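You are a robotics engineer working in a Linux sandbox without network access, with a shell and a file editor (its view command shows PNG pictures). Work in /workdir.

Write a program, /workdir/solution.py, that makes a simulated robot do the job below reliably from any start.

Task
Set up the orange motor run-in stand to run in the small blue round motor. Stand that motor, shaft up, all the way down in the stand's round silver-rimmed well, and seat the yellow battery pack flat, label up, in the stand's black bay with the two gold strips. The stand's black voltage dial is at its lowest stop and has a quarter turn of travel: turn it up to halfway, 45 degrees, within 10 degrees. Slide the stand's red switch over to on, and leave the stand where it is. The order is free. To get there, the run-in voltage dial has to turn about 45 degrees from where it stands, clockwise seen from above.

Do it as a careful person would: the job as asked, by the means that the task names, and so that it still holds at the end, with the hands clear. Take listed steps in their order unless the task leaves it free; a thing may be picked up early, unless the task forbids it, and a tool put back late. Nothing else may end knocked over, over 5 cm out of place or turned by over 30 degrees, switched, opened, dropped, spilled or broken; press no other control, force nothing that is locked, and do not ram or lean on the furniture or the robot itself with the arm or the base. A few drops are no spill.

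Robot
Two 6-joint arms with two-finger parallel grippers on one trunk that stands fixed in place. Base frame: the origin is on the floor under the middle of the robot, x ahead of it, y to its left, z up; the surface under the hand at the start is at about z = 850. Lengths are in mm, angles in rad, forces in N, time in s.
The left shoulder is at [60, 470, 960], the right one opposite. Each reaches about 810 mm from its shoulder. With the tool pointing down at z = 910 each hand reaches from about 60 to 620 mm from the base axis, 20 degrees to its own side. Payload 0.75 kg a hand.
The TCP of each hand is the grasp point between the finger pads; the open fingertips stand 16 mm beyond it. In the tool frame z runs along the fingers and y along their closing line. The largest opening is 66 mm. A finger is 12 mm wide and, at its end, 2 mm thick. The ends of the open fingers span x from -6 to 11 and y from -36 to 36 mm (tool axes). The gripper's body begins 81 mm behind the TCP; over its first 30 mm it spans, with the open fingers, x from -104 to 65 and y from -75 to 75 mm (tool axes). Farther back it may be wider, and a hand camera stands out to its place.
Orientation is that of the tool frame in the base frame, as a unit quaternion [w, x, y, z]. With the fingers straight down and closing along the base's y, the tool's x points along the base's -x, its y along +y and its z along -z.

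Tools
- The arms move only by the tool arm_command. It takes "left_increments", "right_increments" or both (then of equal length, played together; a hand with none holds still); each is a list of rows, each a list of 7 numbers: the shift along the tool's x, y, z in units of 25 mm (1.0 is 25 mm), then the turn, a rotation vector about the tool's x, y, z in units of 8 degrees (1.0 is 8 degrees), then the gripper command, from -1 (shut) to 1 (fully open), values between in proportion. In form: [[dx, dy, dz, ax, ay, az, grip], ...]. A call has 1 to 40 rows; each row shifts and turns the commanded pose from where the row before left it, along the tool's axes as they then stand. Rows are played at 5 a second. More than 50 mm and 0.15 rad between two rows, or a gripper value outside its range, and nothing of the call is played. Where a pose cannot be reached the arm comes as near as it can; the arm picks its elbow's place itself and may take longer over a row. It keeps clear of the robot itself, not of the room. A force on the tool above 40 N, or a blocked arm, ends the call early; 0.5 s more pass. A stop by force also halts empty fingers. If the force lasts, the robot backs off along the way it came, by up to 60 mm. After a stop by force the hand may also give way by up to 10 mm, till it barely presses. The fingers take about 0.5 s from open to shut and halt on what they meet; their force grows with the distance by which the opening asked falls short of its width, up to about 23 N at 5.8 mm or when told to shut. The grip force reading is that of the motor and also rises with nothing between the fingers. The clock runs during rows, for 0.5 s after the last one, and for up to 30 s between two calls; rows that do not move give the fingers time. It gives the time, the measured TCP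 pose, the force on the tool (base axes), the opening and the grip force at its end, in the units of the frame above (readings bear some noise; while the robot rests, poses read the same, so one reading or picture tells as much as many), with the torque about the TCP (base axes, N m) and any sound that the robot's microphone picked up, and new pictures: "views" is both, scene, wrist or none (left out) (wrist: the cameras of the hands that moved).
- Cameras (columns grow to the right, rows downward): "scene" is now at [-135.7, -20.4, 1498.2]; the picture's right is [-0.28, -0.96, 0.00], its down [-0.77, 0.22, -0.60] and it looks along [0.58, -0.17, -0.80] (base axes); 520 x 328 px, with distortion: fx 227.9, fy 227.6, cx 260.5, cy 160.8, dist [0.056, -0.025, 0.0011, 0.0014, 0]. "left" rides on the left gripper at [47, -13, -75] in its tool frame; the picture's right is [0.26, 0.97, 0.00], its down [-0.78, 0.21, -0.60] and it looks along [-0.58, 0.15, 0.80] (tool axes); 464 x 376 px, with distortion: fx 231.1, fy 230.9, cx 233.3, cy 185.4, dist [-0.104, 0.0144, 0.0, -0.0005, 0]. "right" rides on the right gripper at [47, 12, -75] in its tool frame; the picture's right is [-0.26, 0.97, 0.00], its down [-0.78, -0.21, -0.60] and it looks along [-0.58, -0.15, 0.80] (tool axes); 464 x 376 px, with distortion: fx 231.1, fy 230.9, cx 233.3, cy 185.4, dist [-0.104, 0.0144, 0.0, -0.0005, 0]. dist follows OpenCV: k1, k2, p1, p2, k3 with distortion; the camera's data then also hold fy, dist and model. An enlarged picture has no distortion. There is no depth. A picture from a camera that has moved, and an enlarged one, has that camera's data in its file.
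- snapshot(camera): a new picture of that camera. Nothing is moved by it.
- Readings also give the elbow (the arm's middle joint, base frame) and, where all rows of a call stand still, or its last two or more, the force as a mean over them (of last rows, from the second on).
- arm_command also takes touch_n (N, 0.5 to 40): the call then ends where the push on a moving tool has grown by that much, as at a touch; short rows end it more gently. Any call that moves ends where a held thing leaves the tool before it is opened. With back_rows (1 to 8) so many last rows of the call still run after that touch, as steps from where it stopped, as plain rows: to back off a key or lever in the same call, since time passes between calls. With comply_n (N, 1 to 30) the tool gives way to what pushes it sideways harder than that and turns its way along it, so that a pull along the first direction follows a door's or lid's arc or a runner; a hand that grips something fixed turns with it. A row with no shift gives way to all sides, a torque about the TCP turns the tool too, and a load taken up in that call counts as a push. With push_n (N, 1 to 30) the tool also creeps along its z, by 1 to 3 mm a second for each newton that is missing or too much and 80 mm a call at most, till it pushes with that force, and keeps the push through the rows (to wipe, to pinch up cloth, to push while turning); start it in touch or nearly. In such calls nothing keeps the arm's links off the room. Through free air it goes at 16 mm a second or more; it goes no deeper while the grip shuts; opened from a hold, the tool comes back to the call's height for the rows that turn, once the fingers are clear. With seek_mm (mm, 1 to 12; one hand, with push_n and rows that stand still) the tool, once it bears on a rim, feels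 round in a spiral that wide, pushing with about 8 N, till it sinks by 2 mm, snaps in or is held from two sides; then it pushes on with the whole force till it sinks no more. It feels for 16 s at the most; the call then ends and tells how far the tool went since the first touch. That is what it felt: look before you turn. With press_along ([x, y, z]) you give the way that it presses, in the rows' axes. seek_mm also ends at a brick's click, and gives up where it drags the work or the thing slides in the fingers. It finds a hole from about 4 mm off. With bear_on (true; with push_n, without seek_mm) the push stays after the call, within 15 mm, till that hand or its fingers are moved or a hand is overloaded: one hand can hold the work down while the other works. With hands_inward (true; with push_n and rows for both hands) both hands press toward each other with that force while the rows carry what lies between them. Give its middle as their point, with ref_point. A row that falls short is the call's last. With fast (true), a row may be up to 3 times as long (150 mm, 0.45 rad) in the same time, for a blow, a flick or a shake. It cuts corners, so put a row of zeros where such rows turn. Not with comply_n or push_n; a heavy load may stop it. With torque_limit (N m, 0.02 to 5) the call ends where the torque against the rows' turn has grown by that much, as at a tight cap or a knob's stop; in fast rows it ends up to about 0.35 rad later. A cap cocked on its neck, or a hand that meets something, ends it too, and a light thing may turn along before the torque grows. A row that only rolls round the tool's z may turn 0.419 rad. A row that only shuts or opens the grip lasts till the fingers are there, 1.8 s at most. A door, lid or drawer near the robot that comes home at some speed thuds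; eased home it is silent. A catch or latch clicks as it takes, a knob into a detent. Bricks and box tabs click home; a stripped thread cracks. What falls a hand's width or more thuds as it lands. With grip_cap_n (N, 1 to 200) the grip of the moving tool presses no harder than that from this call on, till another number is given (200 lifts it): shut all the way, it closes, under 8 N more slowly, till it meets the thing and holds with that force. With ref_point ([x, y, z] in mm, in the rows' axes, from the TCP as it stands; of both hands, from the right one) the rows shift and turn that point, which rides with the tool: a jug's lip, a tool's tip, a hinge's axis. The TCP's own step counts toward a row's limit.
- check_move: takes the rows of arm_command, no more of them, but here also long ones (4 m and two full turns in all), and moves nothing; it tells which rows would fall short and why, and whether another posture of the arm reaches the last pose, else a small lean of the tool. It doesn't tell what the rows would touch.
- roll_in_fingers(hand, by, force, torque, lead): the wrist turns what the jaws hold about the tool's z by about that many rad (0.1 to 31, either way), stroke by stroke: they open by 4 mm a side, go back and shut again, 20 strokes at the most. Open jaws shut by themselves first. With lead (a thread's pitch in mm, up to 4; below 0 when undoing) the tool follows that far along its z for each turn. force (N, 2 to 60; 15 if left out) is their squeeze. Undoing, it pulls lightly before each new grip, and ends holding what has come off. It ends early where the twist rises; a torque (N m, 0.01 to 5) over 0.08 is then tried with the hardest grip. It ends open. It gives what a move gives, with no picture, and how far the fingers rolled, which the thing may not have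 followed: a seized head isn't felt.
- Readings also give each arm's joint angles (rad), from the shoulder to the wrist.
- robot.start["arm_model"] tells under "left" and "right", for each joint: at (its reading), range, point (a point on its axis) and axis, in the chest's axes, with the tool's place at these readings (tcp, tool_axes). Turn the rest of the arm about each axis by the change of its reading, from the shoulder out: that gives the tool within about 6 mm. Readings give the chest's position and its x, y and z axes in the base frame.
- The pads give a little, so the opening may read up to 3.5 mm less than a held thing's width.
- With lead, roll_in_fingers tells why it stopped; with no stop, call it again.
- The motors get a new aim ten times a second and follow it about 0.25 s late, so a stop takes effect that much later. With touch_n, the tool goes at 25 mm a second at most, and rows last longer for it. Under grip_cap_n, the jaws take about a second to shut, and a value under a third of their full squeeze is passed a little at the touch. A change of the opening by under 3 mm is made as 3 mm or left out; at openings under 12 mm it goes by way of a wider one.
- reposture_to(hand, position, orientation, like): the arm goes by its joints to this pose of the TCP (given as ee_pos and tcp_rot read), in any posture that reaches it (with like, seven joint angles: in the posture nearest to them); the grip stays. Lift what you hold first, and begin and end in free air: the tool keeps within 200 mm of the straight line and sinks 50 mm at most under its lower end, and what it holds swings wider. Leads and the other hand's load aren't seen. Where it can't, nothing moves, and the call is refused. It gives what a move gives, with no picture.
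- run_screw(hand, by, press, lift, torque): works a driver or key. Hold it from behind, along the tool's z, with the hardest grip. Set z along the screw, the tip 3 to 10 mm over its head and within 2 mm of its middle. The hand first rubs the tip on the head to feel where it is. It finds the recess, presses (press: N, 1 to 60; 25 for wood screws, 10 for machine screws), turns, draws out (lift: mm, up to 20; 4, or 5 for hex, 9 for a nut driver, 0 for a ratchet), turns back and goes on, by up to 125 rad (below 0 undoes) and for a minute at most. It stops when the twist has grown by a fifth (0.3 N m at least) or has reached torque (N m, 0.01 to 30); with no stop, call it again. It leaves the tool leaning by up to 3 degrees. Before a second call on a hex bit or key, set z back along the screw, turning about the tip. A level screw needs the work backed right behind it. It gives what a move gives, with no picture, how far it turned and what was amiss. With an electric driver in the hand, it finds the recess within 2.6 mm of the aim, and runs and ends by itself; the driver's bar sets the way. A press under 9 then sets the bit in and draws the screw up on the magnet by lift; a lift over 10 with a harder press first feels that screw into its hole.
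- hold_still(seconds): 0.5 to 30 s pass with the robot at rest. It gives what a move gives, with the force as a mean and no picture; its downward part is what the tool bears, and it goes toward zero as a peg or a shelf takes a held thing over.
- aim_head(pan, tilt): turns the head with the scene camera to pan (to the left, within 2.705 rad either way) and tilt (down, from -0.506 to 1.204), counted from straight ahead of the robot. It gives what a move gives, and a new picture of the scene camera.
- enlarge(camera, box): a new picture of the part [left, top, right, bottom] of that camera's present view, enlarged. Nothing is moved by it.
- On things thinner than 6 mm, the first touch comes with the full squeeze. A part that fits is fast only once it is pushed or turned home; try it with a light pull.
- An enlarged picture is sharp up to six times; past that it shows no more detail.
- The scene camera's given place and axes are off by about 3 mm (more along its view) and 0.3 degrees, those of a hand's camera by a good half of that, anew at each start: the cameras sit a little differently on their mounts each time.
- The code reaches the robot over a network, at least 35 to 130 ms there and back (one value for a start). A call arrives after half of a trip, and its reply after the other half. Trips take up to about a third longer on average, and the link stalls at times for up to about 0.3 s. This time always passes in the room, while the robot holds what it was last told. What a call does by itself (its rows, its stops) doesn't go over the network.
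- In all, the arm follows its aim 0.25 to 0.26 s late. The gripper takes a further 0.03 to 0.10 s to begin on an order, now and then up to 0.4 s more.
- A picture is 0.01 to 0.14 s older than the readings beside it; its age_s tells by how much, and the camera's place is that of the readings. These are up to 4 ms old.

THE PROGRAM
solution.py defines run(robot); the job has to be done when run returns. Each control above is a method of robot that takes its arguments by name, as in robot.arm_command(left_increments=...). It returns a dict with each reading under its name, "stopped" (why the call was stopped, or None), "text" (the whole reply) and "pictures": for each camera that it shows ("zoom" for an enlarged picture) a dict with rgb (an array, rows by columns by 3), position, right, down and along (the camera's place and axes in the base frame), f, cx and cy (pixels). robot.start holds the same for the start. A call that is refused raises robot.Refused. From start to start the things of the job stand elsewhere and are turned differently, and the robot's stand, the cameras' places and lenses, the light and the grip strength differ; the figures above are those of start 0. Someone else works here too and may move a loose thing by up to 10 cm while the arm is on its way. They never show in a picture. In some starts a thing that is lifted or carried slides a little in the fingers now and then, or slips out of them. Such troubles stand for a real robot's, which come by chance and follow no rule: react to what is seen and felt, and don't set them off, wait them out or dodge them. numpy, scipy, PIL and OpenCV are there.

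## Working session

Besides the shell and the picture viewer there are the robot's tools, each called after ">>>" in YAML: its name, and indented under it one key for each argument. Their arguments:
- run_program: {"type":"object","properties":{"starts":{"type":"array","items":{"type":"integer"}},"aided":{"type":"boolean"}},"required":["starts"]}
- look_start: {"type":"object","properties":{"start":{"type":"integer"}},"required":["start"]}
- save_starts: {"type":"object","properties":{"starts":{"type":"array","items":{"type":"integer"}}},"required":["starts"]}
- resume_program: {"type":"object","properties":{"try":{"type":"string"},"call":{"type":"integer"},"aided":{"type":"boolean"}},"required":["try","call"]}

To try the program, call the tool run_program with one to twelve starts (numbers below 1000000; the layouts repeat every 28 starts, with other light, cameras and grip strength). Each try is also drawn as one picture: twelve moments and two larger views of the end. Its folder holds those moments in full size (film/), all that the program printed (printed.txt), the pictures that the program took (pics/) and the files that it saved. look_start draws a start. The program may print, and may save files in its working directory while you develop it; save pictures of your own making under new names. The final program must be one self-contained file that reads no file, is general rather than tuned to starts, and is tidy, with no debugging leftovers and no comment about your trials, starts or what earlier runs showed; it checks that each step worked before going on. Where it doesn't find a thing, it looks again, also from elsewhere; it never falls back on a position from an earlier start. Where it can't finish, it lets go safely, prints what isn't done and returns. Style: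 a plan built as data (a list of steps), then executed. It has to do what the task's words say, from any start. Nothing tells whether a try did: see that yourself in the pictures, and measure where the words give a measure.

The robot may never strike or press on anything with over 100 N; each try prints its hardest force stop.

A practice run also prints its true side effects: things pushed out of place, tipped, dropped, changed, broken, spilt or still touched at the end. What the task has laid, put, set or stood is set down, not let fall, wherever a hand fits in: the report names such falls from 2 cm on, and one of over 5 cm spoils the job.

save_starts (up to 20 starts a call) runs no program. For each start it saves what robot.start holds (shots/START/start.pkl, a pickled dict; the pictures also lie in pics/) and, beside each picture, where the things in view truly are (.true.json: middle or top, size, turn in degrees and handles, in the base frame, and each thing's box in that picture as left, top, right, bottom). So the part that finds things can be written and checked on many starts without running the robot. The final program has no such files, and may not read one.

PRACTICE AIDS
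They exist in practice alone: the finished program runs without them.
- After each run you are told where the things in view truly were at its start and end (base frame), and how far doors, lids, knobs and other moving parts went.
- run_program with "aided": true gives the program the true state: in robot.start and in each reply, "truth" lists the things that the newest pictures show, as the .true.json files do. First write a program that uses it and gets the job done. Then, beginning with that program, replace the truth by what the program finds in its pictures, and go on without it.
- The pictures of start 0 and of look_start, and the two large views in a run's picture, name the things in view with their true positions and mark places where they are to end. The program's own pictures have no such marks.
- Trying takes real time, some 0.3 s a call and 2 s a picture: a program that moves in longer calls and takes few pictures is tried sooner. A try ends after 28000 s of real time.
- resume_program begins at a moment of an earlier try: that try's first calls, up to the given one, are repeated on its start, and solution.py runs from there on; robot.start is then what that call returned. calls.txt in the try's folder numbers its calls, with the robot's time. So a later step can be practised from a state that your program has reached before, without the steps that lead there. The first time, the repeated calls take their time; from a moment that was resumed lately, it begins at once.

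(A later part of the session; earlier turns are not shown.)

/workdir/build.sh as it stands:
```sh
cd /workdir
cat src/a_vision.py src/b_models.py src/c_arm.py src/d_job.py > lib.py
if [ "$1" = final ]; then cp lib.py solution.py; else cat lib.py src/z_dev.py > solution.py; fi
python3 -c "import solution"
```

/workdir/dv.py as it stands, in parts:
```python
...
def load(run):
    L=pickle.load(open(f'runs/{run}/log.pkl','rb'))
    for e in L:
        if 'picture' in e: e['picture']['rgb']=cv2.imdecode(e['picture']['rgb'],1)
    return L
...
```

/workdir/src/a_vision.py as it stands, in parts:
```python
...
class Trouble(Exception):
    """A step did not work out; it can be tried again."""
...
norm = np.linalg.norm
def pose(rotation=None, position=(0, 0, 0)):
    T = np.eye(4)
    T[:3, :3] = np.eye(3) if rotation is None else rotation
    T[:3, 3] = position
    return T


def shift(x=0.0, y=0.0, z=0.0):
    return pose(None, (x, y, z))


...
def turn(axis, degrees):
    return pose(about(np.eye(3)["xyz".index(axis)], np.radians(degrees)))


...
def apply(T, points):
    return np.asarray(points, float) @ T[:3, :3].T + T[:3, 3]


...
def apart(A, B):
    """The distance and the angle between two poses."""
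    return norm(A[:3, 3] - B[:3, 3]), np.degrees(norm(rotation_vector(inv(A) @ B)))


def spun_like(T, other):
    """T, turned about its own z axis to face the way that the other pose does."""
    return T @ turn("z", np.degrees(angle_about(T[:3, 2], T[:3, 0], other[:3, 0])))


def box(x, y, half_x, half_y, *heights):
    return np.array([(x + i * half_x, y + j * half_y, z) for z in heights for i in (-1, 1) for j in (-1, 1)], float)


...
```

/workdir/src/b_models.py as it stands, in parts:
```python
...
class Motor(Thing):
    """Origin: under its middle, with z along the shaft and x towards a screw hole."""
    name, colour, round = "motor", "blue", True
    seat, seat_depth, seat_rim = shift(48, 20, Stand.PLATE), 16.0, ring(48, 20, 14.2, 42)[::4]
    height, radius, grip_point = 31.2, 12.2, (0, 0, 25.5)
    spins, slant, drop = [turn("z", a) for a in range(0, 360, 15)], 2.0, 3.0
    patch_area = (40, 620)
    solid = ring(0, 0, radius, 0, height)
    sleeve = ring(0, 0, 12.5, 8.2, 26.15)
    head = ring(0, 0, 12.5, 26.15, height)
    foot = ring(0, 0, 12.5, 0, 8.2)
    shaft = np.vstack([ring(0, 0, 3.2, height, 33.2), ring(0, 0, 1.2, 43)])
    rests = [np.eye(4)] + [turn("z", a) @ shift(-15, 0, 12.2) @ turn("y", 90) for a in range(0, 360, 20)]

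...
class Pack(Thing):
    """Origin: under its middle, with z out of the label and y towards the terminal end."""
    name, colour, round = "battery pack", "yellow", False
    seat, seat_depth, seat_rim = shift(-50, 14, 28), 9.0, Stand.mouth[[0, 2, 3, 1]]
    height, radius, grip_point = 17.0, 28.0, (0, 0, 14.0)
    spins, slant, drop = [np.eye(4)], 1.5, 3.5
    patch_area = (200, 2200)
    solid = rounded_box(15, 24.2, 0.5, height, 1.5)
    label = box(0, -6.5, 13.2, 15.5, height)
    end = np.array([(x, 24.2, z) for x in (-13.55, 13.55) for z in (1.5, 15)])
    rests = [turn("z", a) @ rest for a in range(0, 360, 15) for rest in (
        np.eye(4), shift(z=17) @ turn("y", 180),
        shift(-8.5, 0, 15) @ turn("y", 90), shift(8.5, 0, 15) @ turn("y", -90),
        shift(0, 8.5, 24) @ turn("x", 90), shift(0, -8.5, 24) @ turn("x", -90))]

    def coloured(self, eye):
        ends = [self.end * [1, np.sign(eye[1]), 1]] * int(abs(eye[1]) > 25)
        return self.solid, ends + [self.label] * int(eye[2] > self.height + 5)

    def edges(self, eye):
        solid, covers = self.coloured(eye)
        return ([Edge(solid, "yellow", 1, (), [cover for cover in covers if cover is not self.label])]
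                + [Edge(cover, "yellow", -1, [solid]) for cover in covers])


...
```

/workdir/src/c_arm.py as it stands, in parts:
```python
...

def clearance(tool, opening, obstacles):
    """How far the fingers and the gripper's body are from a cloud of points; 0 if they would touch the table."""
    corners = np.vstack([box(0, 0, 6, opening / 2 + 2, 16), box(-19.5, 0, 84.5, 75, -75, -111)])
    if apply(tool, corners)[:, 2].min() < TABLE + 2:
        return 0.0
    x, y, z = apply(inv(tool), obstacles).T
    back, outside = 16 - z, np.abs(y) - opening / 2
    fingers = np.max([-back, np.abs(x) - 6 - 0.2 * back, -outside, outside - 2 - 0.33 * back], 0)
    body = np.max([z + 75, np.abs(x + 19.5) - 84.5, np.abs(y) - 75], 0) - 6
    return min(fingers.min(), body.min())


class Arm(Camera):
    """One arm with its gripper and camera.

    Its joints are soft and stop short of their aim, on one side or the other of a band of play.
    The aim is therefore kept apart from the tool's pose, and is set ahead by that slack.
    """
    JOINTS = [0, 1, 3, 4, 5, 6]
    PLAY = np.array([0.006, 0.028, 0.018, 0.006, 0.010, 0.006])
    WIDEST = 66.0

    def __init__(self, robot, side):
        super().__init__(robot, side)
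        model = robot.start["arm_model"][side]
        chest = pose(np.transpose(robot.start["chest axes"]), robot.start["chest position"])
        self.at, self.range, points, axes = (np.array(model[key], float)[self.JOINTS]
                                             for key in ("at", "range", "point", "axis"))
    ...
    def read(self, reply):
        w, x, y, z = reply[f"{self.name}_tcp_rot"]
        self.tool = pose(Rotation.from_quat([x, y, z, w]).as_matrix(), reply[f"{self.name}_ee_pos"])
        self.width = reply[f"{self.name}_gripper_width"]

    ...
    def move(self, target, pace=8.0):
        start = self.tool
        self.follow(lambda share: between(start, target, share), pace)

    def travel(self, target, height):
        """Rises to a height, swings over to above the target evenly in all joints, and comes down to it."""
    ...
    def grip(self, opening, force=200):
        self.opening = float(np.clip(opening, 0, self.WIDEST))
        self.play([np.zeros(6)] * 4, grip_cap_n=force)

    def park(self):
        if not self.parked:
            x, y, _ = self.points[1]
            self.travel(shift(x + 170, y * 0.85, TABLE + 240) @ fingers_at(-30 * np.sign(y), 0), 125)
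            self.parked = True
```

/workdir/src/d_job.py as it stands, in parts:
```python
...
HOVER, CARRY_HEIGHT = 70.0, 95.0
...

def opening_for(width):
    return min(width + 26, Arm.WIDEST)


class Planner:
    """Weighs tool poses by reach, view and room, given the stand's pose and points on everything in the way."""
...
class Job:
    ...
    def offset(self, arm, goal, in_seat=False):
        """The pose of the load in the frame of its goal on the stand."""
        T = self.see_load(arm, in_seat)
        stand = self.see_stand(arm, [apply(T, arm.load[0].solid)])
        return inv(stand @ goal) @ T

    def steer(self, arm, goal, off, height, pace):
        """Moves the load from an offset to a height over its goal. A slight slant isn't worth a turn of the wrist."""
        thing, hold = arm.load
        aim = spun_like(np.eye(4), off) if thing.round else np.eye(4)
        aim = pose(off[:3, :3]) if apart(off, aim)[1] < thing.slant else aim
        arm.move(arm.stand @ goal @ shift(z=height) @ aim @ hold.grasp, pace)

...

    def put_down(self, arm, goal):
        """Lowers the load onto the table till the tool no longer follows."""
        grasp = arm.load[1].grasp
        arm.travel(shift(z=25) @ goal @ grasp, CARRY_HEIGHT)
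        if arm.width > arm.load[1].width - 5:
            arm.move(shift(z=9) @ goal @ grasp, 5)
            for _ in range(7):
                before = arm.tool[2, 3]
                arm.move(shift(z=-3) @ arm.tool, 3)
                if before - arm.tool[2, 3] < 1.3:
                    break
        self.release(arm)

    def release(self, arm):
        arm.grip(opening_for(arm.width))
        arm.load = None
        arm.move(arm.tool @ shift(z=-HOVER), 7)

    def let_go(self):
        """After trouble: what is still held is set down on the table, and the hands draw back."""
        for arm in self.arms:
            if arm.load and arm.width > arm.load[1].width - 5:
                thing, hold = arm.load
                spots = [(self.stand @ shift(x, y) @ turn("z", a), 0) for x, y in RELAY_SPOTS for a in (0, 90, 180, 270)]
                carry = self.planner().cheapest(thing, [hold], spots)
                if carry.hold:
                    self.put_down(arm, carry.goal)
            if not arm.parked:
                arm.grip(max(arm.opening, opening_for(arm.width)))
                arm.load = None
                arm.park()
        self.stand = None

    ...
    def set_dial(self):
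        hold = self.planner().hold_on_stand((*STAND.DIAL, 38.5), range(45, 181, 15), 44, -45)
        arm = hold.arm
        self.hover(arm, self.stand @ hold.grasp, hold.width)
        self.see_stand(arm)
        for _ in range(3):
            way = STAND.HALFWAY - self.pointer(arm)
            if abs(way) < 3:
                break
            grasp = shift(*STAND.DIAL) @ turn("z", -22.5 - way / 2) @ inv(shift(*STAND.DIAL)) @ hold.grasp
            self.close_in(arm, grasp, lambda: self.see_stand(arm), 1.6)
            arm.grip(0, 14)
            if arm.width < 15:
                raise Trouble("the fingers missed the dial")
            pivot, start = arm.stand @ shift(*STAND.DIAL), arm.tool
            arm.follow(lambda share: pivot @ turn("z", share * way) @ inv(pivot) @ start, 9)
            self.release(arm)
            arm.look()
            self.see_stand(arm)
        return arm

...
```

View /workdir/v/a.png

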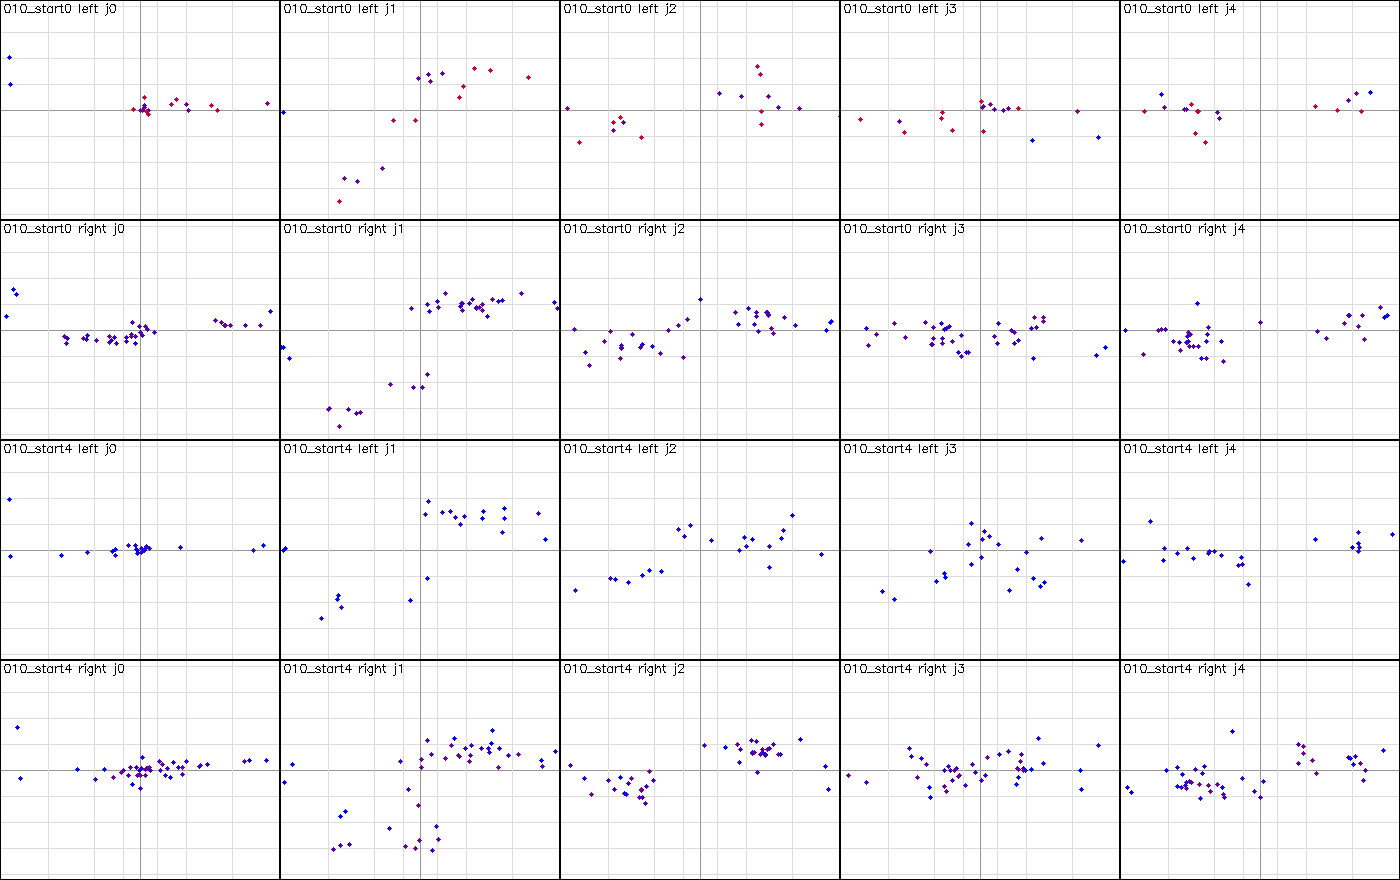

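```bash
cd /workdir && cut -c1-130 runs/010_start4/dev.txt | grep -v "track stand" | sed -n '24,92p'; grep -E "seated|pointer|slider" runs/010_start0/dev.txt
```

```text
[33] t34 r move [  0.2   1.6 -16. ] 0.0deg err [-1.1 -0.7 -1.1] 0.2deg F [3. 1. 5.] w 23.5
[35]   track motor [0.91] [ 417.6 -151.6  913.1] tilt 0.5 hd -90.3 d [ 0.2  0.1 -0.2]
[35] offset [ 0.8 -1.1 34.9] rv[-0.1  0.2  2.1] in hand [ 5.2 -0.9 36.6]
[36] t36 r move [  1.1   0.6 -13.9] 0.0deg err [-0.9 -0.   0.5] 0.4deg F [2. 1. 6.] w 23.5
[38]   track motor [0.92] [ 417.6 -151.1  899.8] tilt 0.4 hd -89.9 d [-0.3 -0.1  0.1]
[38] offset [ 0.3 -0.9 21.7] rv[0.  0.3 2.5] in hand [ 5.4 -1.  36.5]
[39] t37 r move [ 0.9  0.2 -0.7] 0.0deg err [2.  1.4 0.8] 0.3deg F [-10.  -9.  -1.] w 23.5
[41]   track motor [0.92] [ 420.9 -149.1  899.9] tilt 0.1 hd -90.0 d [ 0.3  0.2 -0. ]
[41] offset [-1.4  2.3 21.9] rv[0.2 0.4 2.3] in hand [ 5.2 -0.8 36.5]
[42] t38 r move [-2.3 -1.3 -0.9] 0.0deg err [-3.2  0.2 -5. ] 1.0deg F [13. 14.  1.] w 23.5
[44]   track motor [0.93] [ 414.9 -150.9  894. ] tilt 0.8 hd -90.1 d [-0.2 -0.2  0.1]
[44] offset [ 0.1 -3.7 16.3] rv[-0.1 -0.2  2.3] in hand [ 5.3 -1.  36.4]
[45] t40 r move [ 3.7 -0.   4.7] 0.0deg err [ 0.9 -0.5  1.1] 0.6deg F [-10. -10.  -5.] w 23.5
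[47]   track motor [0.92] [ 419.8 -151.2  900.2] tilt 0.4 hd -90.2 d [ 0.1 -0.1  0.4]
[47] offset [ 0.3  1.2 22.1] rv[-0.   0.2  2.2] in hand [ 5.1 -1.1 36.1]
[48] t41 r move [-1.2  0.4 -1.1] 0.0deg err [-0.2  0.9  1.6] 0.4deg F [6. 5. 3.] w 23.5
[50]   track motor [0.93] [ 418.2 -149.6  900.1] tilt 0.4 hd -90.5 d [-0.1  0.2 -0.6]
[50] offset [-1.2 -0.2 22.1] rv[-0.1  0.3  1.9] in hand [ 5.3 -0.9 36.7]
[51] t43 r move [ 0.1 -1.2 -1.1] 0.0deg err [-1.1 -0.6 -2. ] 0.5deg F [ 9. 12.  0.] w 23.5
[53]   track motor [0.91] [ 417.7 -152.5  897.4] tilt 0.8 hd -90.4 d [ 0.6 -0.8  0.4]
[53] offset [ 1.6 -0.9 19.4] rv[-0.2 -0.1  1.9] in hand [ 4.6 -1.7 36.4]
[54] t44 r move [0.9 1.5 1.6] 0.0deg err [ 1.8 -0.   2.5] 0.4deg F [-10. -12.  -4.] w 23.5
[56]   track motor [0.93] [ 420.5 -150.3  901.5] tilt 0.5 hd -90.3 d [-0.2  0.6 -0.1]
[56] offset [-0.5  1.8 23.3] rv[-0.   0.1  2.1] in hand [ 4.8 -1.1 36.4]
[57] t45 r move [-1.8 -0.4 -2.3] 0.0deg err [-0.1 -1.2 -2.6] 0.5deg F [12. 12.  1.] w 23.5
[59]   track motor [0.92] [ 417.8 -152.   896.4] tilt 0.8 hd -90.4 d [-0.6  0.1 -0.2]
[59] offset [ 1.3 -0.7 18.4] rv[-0.3 -0.1  2. ] in hand [ 5.4 -1.  36.4]
[60] t47 r move [ 0.7  1.2 -6.4] 0.0deg err [-0.2 -1.4  1.3] 0.5deg F [2. 3. 6.] w 23.5
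[62]   track motor [0.93] [ 418.6 -151.9  891.2] tilt 0.4 hd -90.4 d [-0.   0.1 -0.1]
[62] offset [ 1.3 -0.1 13.2] rv[0.2 0.1 1.9] in hand [ 5.4 -0.9 36.5]
[63] t49 r move [  0.    1.1 -14.7] 0.0deg err [1.1 0.8 0.9] 0.2deg F [-1. -2.  6.] w 23.5
[65]   track motor [0.9] [ 419.8 -150.2  877.4] tilt 0.4 hd -90.3 d [ 0.  -0.1 -0. ]
[65] offset [-0.4  1.4 -0.3] rv[ 0.3 -0.   2. ] in hand [ 5.4 -1.  36.5]
[66] grip (49.5,) w 49.4 f 0.1 F [2.0, 1.5, 0.8]
[67] t55 r move [-13.5  -0.   68.7] 0.0deg err [ 1.   0.2 -3.1] 0.6deg F [ 0.  0. -8.] w 49.4
[69]   track motor [0.97] [ 419.7 -151.6  878. ] tilt 0.6 hd -92.6 d [ 1.3  0.7 -0.5]
    seated? right [-0.7  1.2 -0.5] rv[-0.5  0.5 -0. ]
[70] t59 r move [-175.4 -250.4  121.2] 31.3deg err [-4.5  1.   1.1] 1.5deg F [9. 5. 5.] w 49.4
[75]   recognise battery pack 0.87 [336.3 180.1 850. ] tilt 0 hd 55
[75] next_carry 4.6 left hd -35 lean 20 -> [283.5  -3.8 850. ] hd -75 lean 20 w 30
[76] t65 l move [  88.  -201.6 -153. ] 20.4deg err [ 3.4 -5.3 -1.4] 0.9deg F [1. 1. 7.] w 55.9
[78]   track battery [0.72, 0.89] [344.5 188.6 847.2] tilt 1.0 hd 54.5 d [ 1.6 -1.9 -2.8]
[79] t67 l move [ 15.2   6.8 -37.9] 0.0deg err [-1.   2.4  1.8] 0.3deg F [ 1. -2.  7.] w 55.9
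[81]   track battery [0.81] [344.8 188.9 847.9] tilt 0.9 hd 54.6 d [0.4 0.4 0.7]
[82] t69 l move [  6.6  -5.9 -20.1] 0.0deg err [ 1.5 -0.7 -0.3] 0.5deg F [-9.  9.  2.] w 55.9
[84]   track battery [0.81] [345.2 188.9 848.3] tilt 0.7 hd 54.5 d [0.4 0.  0.4]
[85] t70 l move [ 1.7 -1.3 -9.7] 0.0deg err [-1.3  1.1 -0.3] 0.3deg F [ 1. -1.  7.] w 55.9
[87]   track battery [0.78] [345.4 188.8 848.3] tilt 0.6 hd 54.5 d [ 0.2 -0.1  0. ]
[88] t72 l move [ 2.7 -2.1 -4.5] 0.0deg err [ 1.4 -1.4  0.4] 0.3deg F [-6.  7.  3.] w 55.9
[90]   track battery [0.75] [345.4 189.  848.4] tilt 0.6 hd 54.5 d [0.1 0.2 0.1]
[91] t73 l move [-1.3  1.6 -0.3] 0.0deg err [-1.4  2.3 -3.2] 0.8deg F [10. -9. -2.] w 55.9
[93]   track battery max 0.71 of 10 [345.4 188.9 848.2] tilt 0.7 hd 54.5 d [-0.  -0.1 -0.2]
[94] t74 l move [ 1.4 -2.5  3.1] 0.0deg err [-0.5 -2.   1. ] 0.4deg F [-3.  4. -6.] w 55.9
[96]   track battery max 0.71 of 10 [345.2 188.8 848.3] tilt 0.6 hd 54.5 d [-0.1 -0.   0. ]
[97] grip (0,) w 28.8 f 27.6 F [1.2, -0.3, 0.5]
[98] t78 l move [ 0.  0. 30.] 0.0deg err [-1.8  0.4 -0.4] 0.4deg F [ -0.  -0. -11.] w 28.8
[100]   track battery [0.73] [343.9 189.3 878.3] tilt 0.6 hd 54.6 d [ 1.2  1.9 -0.4]
[101] t80 l move [ 0.   0.  40.9] 0.0deg err [ 0.7 -0.4 -0.1] 0.2deg F [  0.  -1. -10.] w 28.8
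[102] t83 l move [ -60.9 -190.5    0.1] 39.5deg err [1.2 0.9 1.5] 0.7deg F [-8. 17. -3.] w 28.8
[103] t85 l move [ -1.1  -0.8 -45.7] 0.7deg err [ 1.7 -1.4 -1.6] 0.3deg F [ 1. -0.  5.] w 28.8
[104] t86 l move [ -1.7   1.4 -14.4] 0.3deg err [-0.   1.5  1.2] 0.3deg F [ 2. -2.  5.] w 28.8
[105] t87 l move [ 0.  0. -3.] 0.0deg err [ 0.2 -0.7  0.2] 0.2deg F [ 1. -3.  4.] w 28.8
[106] t88 l move [ 0.  0. -3.] 0.0deg err [-0.2  0.8  0.2] 0.2deg F [ 2. -3.  7.] w 28.8
[107] t89 l move [ 0.  0. -3.] 0.0deg err [-0.2 -0.6  0.1] 0.0deg F [ 1. -1.  5.] w 28.8
[108] t90 l move [ 0.  0. -3.] 0.0deg err [-0.4  0.6 -0.2] 0.0deg F [ 1. -1.  5.] w 28.8
[109] t91 l move [ 0.  0. -3.] 0.0deg err [ 0.1 -0.8  1.5] 0.1deg F [0. 1. 9.] w 28.8
[110] t92 l move [ 0.  0. -3.] 0.0deg err [ 0.2 -0.5  3. ] 0.1deg F [-0.  2. 10.] w 28.8
[111] grip (54.8,) w 55.0 f 0.0 F [1.2, -5.3, 1.2]
[112] t98 l move [-6.1 23.7 65.6] 0.0deg err [ -1.6   3.1 -12.5] 1.5deg F [ 0. -1. -9.] w 55.0
    seated? right [-0.8  0.5 -0.5] rv[-0.1 -0.   0. ]
    seated? left [-0.1  0.4 -1.2] rv[-0.7 -0.2  0.9]
[119] pointer 135.0
[135] pointer 91.0
[137] pointer 90.4
[140] slider -0.0
[155] slider 8.0
[157] slider 7.8
    seated? scene [-0.4  0.1 -1.5] rv[-1.2 -0.8  0. ]
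    seated? scene [ 0.2  0.3 -1.5] rv[-1.5  0.9  1. ]
[164] pointer 89.1
[165] slider 8.4
```

```bash
cd /workdir && python3 - <<'EOF'
s=open('src/c_arm.py').read()
s=s.replace("PLAY = np.array([0.006, 0.028, 0.018, 0.006, 0.010, 0.006])","PLAY = np.array([0.0035, 0.027, 0.010, 0.003, 0.006, 0.004])")
s=s.replace('''    def park(self):
        if not self.parked:''','''    def open_up(self):
        """Lets go. Fingertips that are wedged between the thing and a wall are eased and drawn out first."""
        for _ in range(4):
            held = self.width
            self.grip(max(self.opening, opening_for(held)))
            if self.width > min(held + 8, self.opening - 3):
                self.load = None
                return
            self.grip(held - 1)
            self.move(shift(z=6) @ self.tool, 3)
        raise Trouble(f"the {self.name} fingers don't open")

    def park(self):
        if not self.parked:''')
s=s.replace('''def clearance(tool''','''def opening_for(width):
    return min(width + 26, Arm.WIDEST)


def clearance(tool''')
open('src/c_arm.py','w').write(s)

s=open('src/d_job.py').read()
s=s.replace('''def opening_for(width):
    return min(width + 26, Arm.WIDEST)


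''','')
a=s.index('    def steer('); b=s.index('    def put_down(')
s=s[:a]+'''    def steer(self, arm, goal, off, height):
        """Moves the load from an offset to a height over its goal and gives the new offset."""
        thing, hold = arm.load
        aim = spun_like(np.eye(4), off) if thing.round else np.eye(4)
        if apart(off, aim)[1] < (1.5 if height > thing.seat_depth + 10 else 3.5):
            aim = pose(off[:3, :3])
        arm.move(arm.stand @ goal @ shift(z=height) @ aim @ hold.grasp, 4)
        return self.offset(arm, goal, in_seat=height < thing.seat_depth)

    def insert(self, arm, goal):
        """Lowers the load into its seat in short downward strokes, which the arm follows best."""
        thing, hold = arm.load
        rim = thing.seat_depth
        arm.stand = None
        arm.travel(self.stand @ goal @ shift(z=rim + 40) @ hold.grasp, CARRY_HEIGHT)
        off = self.offset(arm, goal)
        for attempt in range(5):
            for gap in (23, 15, 9, 4, 1.5):
                off = self.steer(arm, goal, off, rim + gap)
                if gap < 5 and norm(off[:2, 3]) < thing.play + 0.2 * attempt:
                    break
            else:
                continue
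            fingertips = apply(arm.load[1].grasp, box(0, 0, 6, 0, 16))[:, 2].min()
            lowest = np.clip(rim + 1.5 - fingertips, -1, rim - 4)
            for height in (rim - 4.5, lowest, lowest - 1):
                off = self.steer(arm, goal, off, height)
                if off[2, 3] < max(lowest, 0) + 1.5:
                    return self.release(arm)
                if off[2, 3] > rim - 1.5:
                    break
        raise Trouble(f"the {thing.name} doesn't go into its seat")

'''+s[b:]
s=s.replace('''        arm.grip(opening_for(arm.width))
        arm.load = None
        arm.move(arm.tool @ shift(z=-HOVER), 7)
''','''        arm.open_up()
        arm.move(arm.tool @ shift(z=-HOVER), 7)
''')
s=s.replace('''                arm.grip(max(arm.opening, opening_for(arm.width)))
                arm.load = None
                arm.park()
''','''                arm.open_up()
                arm.park()
''')
s=s.replace('''            arm.grip(0, 14)
            arm.grip(hold.width)
            arm.move(arm.tool @ shift(z=-HOVER), 7)
''','''            arm.grip(0, 14)
            self.release(arm)
''')
open('src/d_job.py','w').write(s)
s=open('src/b_models.py').read()
s=s.replace('''spins, slant, drop = [turn("z", a) for a in range(0, 360, 15)], 2.0, 3.0''','''spins, play = [turn("z", a) for a in range(0, 360, 15)], 0.75''')
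s=s.replace('''spins, slant, drop = [np.eye(4)], 1.5, 3.5''','''spins, play = [np.eye(4)], 1.1''')
s=s.replace("17.0, 28.0, (0, 0, 14.0)","17.0, 28.0, (0, 0, 14.5)")
open('src/b_models.py','w').write(s)
EOF
sh build.sh
```

```text
(no output)
```

>>> run_program:
  starts: [4,14,20]

```text
start 4: the program ran to its end; ended at 180 s after 190 calls; force stops 0; side effects: none; picture: runs/011_start4/film.png
truly, at the start (base frame, mm): brushed motor middle [301.0, -261.0, 866.0], turned 135.0 degrees; run-in stand motor well top [420.0, -148.0, 876.0], turned -90.0 degrees; battery pack middle [342.0, 185.0, 858.0], turned 54.0 degrees; run-in stand pack bay top [414.0, -50.0, 878.0], turned -90.0 degrees; run-in voltage dial middle [374.0, -104.0, 884.0], turned to 0.0 degrees (shut 0.0, open 90.0); run-in stand switch middle [372.0, -53.0, 880.0], slid to 0.0 (shut 0.0, open 8.0); motor run-in stand middle [400.0, -100.0, 871.0], turned -90.0 degrees; battery pack middle [515.0, -130.0, 858.0], turned -10.0 degrees; battery pack middle [580.0, -100.0, 858.0], turned -82.0 degrees; battery pack middle [520.0, -400.0, 858.0], turned -20.0 degrees; charger mode dial middle [620.0, -270.0, 894.0], turned to 0.0 degrees (shut 0.0, open 90.0); charger start key middle [622.0, -308.0, 888.0], slid to -0.0 (shut 0.0, open 2.0); brushed motor middle [590.0, 30.0, 866.0], turned -90.0 degrees; pack charger middle [640.0, -260.0, 873.0], turned -90.0 degrees; cross wrench middle [615.0, 171.0, 854.0], turned -104.0 degrees
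truly, at the end (base frame, mm): brushed motor middle [420.0, -149.0, 892.0], turned 109.0 degrees; run-in stand motor well top [420.0, -149.0, 876.0], turned -90.0 degrees; battery pack middle [413.0, -52.0, 886.0], turned -90.0 degrees; run-in stand pack bay top [414.0, -51.0, 878.0], turned -90.0 degrees; run-in voltage dial middle [374.0, -105.0, 884.0], turned to 44.4 degrees (shut 0.0, open 90.0); run-in stand switch middle [371.0, -62.0, 880.0], slid to 8.0 (shut 0.0, open 8.0); motor shaft middle [420.0, -149.0, 913.0], turned to -26764.4 degrees (shut 0.0, open 360.0); battery pack middle [520.0, -400.0, 858.0], turned -20.0 degrees; front suspension arm middle [538.0, 387.0, 875.0], turned to -0.1 degrees (shut -2.0, open 11.0); front suspension arm middle [536.0, 464.0, 875.0], turned to -0.1 degrees (shut -2.0, open 11.0); ribbed front wheel middle [540.0, 350.0, 877.0], turned 0.0 degrees; ribbed front wheel middle [538.0, 498.0, 877.0], turned -3.0 degrees; motor run-in stand middle [400.0, -101.0, 871.0], turned -90.0 degrees
truly, parts that move: run-in voltage dial turns from 0 (shut) to 90 (open) degrees: 0 at the start, 0 to 44.4 on the way, 44.4 at the end; run-in stand switch slides from 0 (shut) to 8 (open) mm: 0 at the start, 0 to 8 on the way, 8 at the end; charger mode dial turns from 0 (shut) to 90 (open) degrees: 0 at the start, 0 to 0 on the way, 0 at the end; charger start key slides from 0 (shut) to 2 (open) mm: -0 at the start, -0 to -0 on the way, -0 at the end; front suspension arm turns from -2 (shut) to 11 (open) degrees: -0.1 at the start, -0.1 to -0.1 on the way, -0.1 at the end; front suspension arm turns from -2 (shut) to 11 (open) degrees: -0.1 at the start, -0.1 to -0.1 on the way, -0.1 at the end; steering knuckle turns from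 -25 (shut) to 25 (open) degrees: -0 at the start, -0 to -0 on the way, -0 at the end; tie rod slides from -7 (shut) to 7 (open) mm: -0 at the start, -0 to -0 on the way, -0 at the end
Done: the motor stands in the well, the battery pack lies in the bay, the dial is at halfway, the switch is on.
calls 190 t 179.2 cpu 15

start 14: the program ran to its end; ended at 231 s after 200 calls; force stops 0; side effects: none; picture: runs/011_start14/film.png
truly, at the start (base frame, mm): brushed motor middle [276.0, -136.0, 866.0], turned 176.0 degrees; run-in stand motor well top [470.0, -48.0, 876.0], turned -90.0 degrees; battery pack middle [354.0, 55.0, 858.0], turned 35.0 degrees; run-in stand pack bay top [464.0, 50.0, 878.0], turned -90.0 degrees; run-in voltage dial middle [424.0, -4.0, 884.0], turned to 0.0 degrees (shut 0.0, open 90.0); run-in stand switch middle [422.0, 47.0, 880.0], slid to 0.0 (shut 0.0, open 8.0); motor run-in stand middle [450.0, 0.0, 871.0], turned -90.0 degrees; battery pack middle [565.0, -30.0, 858.0], turned -10.0 degrees; battery pack middle [570.0, -300.0, 858.0], turned -20.0 degrees; battery pack middle [630.0, 0.0, 858.0], turned -82.0 degrees; brushed motor middle [640.0, 130.0, 866.0], turned -90.0 degrees
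truly, at the end (base frame, mm): brushed motor middle [470.0, -49.0, 892.0], turned -153.0 degrees; run-in stand motor well top [471.0, -49.0, 876.0], turned -90.0 degrees; battery pack middle [463.0, 49.0, 886.0], turned -89.0 degrees; run-in stand pack bay top [464.0, 49.0, 878.0], turned -90.0 degrees; run-in voltage dial middle [424.0, -6.0, 884.0], turned to 45.5 degrees (shut 0.0, open 90.0); run-in stand switch middle [422.0, 37.0, 880.0], slid to 8.0 (shut 0.0, open 8.0); ribbed front wheel middle [590.0, 450.0, 877.0], turned 0.0 degrees; battery pack middle [570.0, -300.0, 858.0], turned -20.0 degrees; front suspension arm middle [588.0, 487.0, 875.0], turned to -0.1 degrees (shut -2.0, open 11.0)
truly, parts that move: run-in voltage dial turns from 0 (shut) to 90 (open) degrees: 0 at the start, 0 to 45.5 on the way, 45.5 at the end; run-in stand switch slides from 0 (shut) to 8 (open) mm: 0 at the start, 0 to 8 on the way, 8 at the end; front suspension arm turns from -2 (shut) to 11 (open) degrees: -0.1 at the start, -0.1 to -0.1 on the way, -0.1 at the end; tie rod slides from -7 (shut) to 7 (open) mm: -0 at the start, -0 to -0 on the way, -0 at the end; motor shaft turns from 0 (shut) to 360 (open) degrees: 0 at the start, 0 to 0 on the way, -0 at the end; charger mode dial turns from 0 (shut) to 90 (open) degrees: 0 at the start, 0 to 0 on the way, 0 at the end; charger start key slides from 0 (shut) to 2 (open) mm: -0 at the start, -0 to -0 on the way, -0 at the end; top drawer unit drawer slides from 0 (shut) to 335 (open) mm: 0 at the start, 0 to 0 on the way, 0 at the end
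Trouble before the battery pack lies in the bay: the battery pack isn't seen where it was expected
Done: the motor stands in the well, the battery pack lies in the bay, the dial is at halfway, the switch is on.
calls 200 t 230.0 cpu 15

start 20: the program ran to its end; ended at 187 s after 189 calls; force stops 0; side effects: none; picture: runs/011_start20/film.png
truly, at the start (base frame, mm): brushed motor middle [474.0, -296.0, 866.0], turned 17.0 degrees; run-in stand motor well top [470.0, -148.0, 876.0], turned -90.0 degrees; battery pack middle [459.0, 45.0, 858.0], turned 114.0 degrees; run-in stand pack bay top [464.0, -50.0, 878.0], turned -90.0 degrees; run-in voltage dial middle [424.0, -104.0, 884.0], turned to 0.0 degrees (shut 0.0, open 90.0); motor run-in stand middle [450.0, -100.0, 871.0], turned -90.0 degrees; battery pack middle [565.0, -130.0, 858.0], turned -10.0 degrees; battery pack middle [570.0, -400.0, 858.0], turned -20.0 degrees; battery pack middle [630.0, -100.0, 858.0], turned -82.0 degrees; brushed motor middle [640.0, 30.0, 866.0], turned -90.0 degrees; charger mode dial middle [670.0, -270.0, 894.0], turned to 0.0 degrees (shut 0.0, open 90.0)
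truly, at the end (base frame, mm): brushed motor middle [469.0, -149.0, 892.0], turned 3.0 degrees; run-in stand motor well top [470.0, -148.0, 876.0], turned -90.0 degrees; battery pack middle [463.0, -50.0, 886.0], turned -91.0 degrees; run-in stand pack bay top [464.0, -50.0, 878.0], turned -90.0 degrees; run-in voltage dial middle [424.0, -104.0, 884.0], turned to 45.6 degrees (shut 0.0, open 90.0); run-in stand switch middle [421.0, -61.0, 880.0], slid to 8.0 (shut 0.0, open 8.0); motor shaft middle [469.0, -149.0, 913.0], turned to 0.0 degrees (shut 0.0, open 360.0); battery pack middle [570.0, -400.0, 858.0], turned -20.0 degrees; front suspension arm middle [588.0, 387.0, 875.0], turned to -0.1 degrees (shut -2.0, open 11.0); front suspension arm middle [586.0, 464.0, 875.0], turned to -0.1 degrees (shut -2.0, open 11.0); ribbed front wheel middle [590.0, 350.0, 877.0], turned 0.0 degrees; ribbed front wheel middle [588.0, 498.0, 877.0], turned -3.0 degrees; motor run-in stand middle [450.0, -100.0, 871.0], turned -90.0 degrees
truly, parts that move: run-in voltage dial turns from 0 (shut) to 90 (open) degrees: 0 at the start, 0 to 45.6 on the way, 45.6 at the end; charger mode dial turns from 0 (shut) to 90 (open) degrees: 0 at the start, 0 to 0 on the way, 0 at the end; front suspension arm turns from -2 (shut) to 11 (open) degrees: -0.1 at the start, -0.1 to -0.1 on the way, -0.1 at the end; front suspension arm turns from -2 (shut) to 11 (open) degrees: -0.1 at the start, -0.1 to -0.1 on the way, -0.1 at the end; run-in stand switch slides from 0 (shut) to 8 (open) mm: 0 at the start, 0 to 8 on the way, 8 at the end; steering knuckle turns from -25 (shut) to 25 (open) degrees: -0 at the start, -0 to -0 on the way, -0 at the end; tie rod slides from -7 (shut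) to 7 (open) mm: -0 at the start, -0 to -0 on the way, -0 at the end; motor shaft turns from 0 (shut) to 360 (open) degrees: 0 at the start, 0 to 0 on the way, 0 at the end
Done: the motor stands in the well, the battery pack lies in the bay, the dial is at halfway, the switch is on.
calls 189 t 186.0 cpu 14
```

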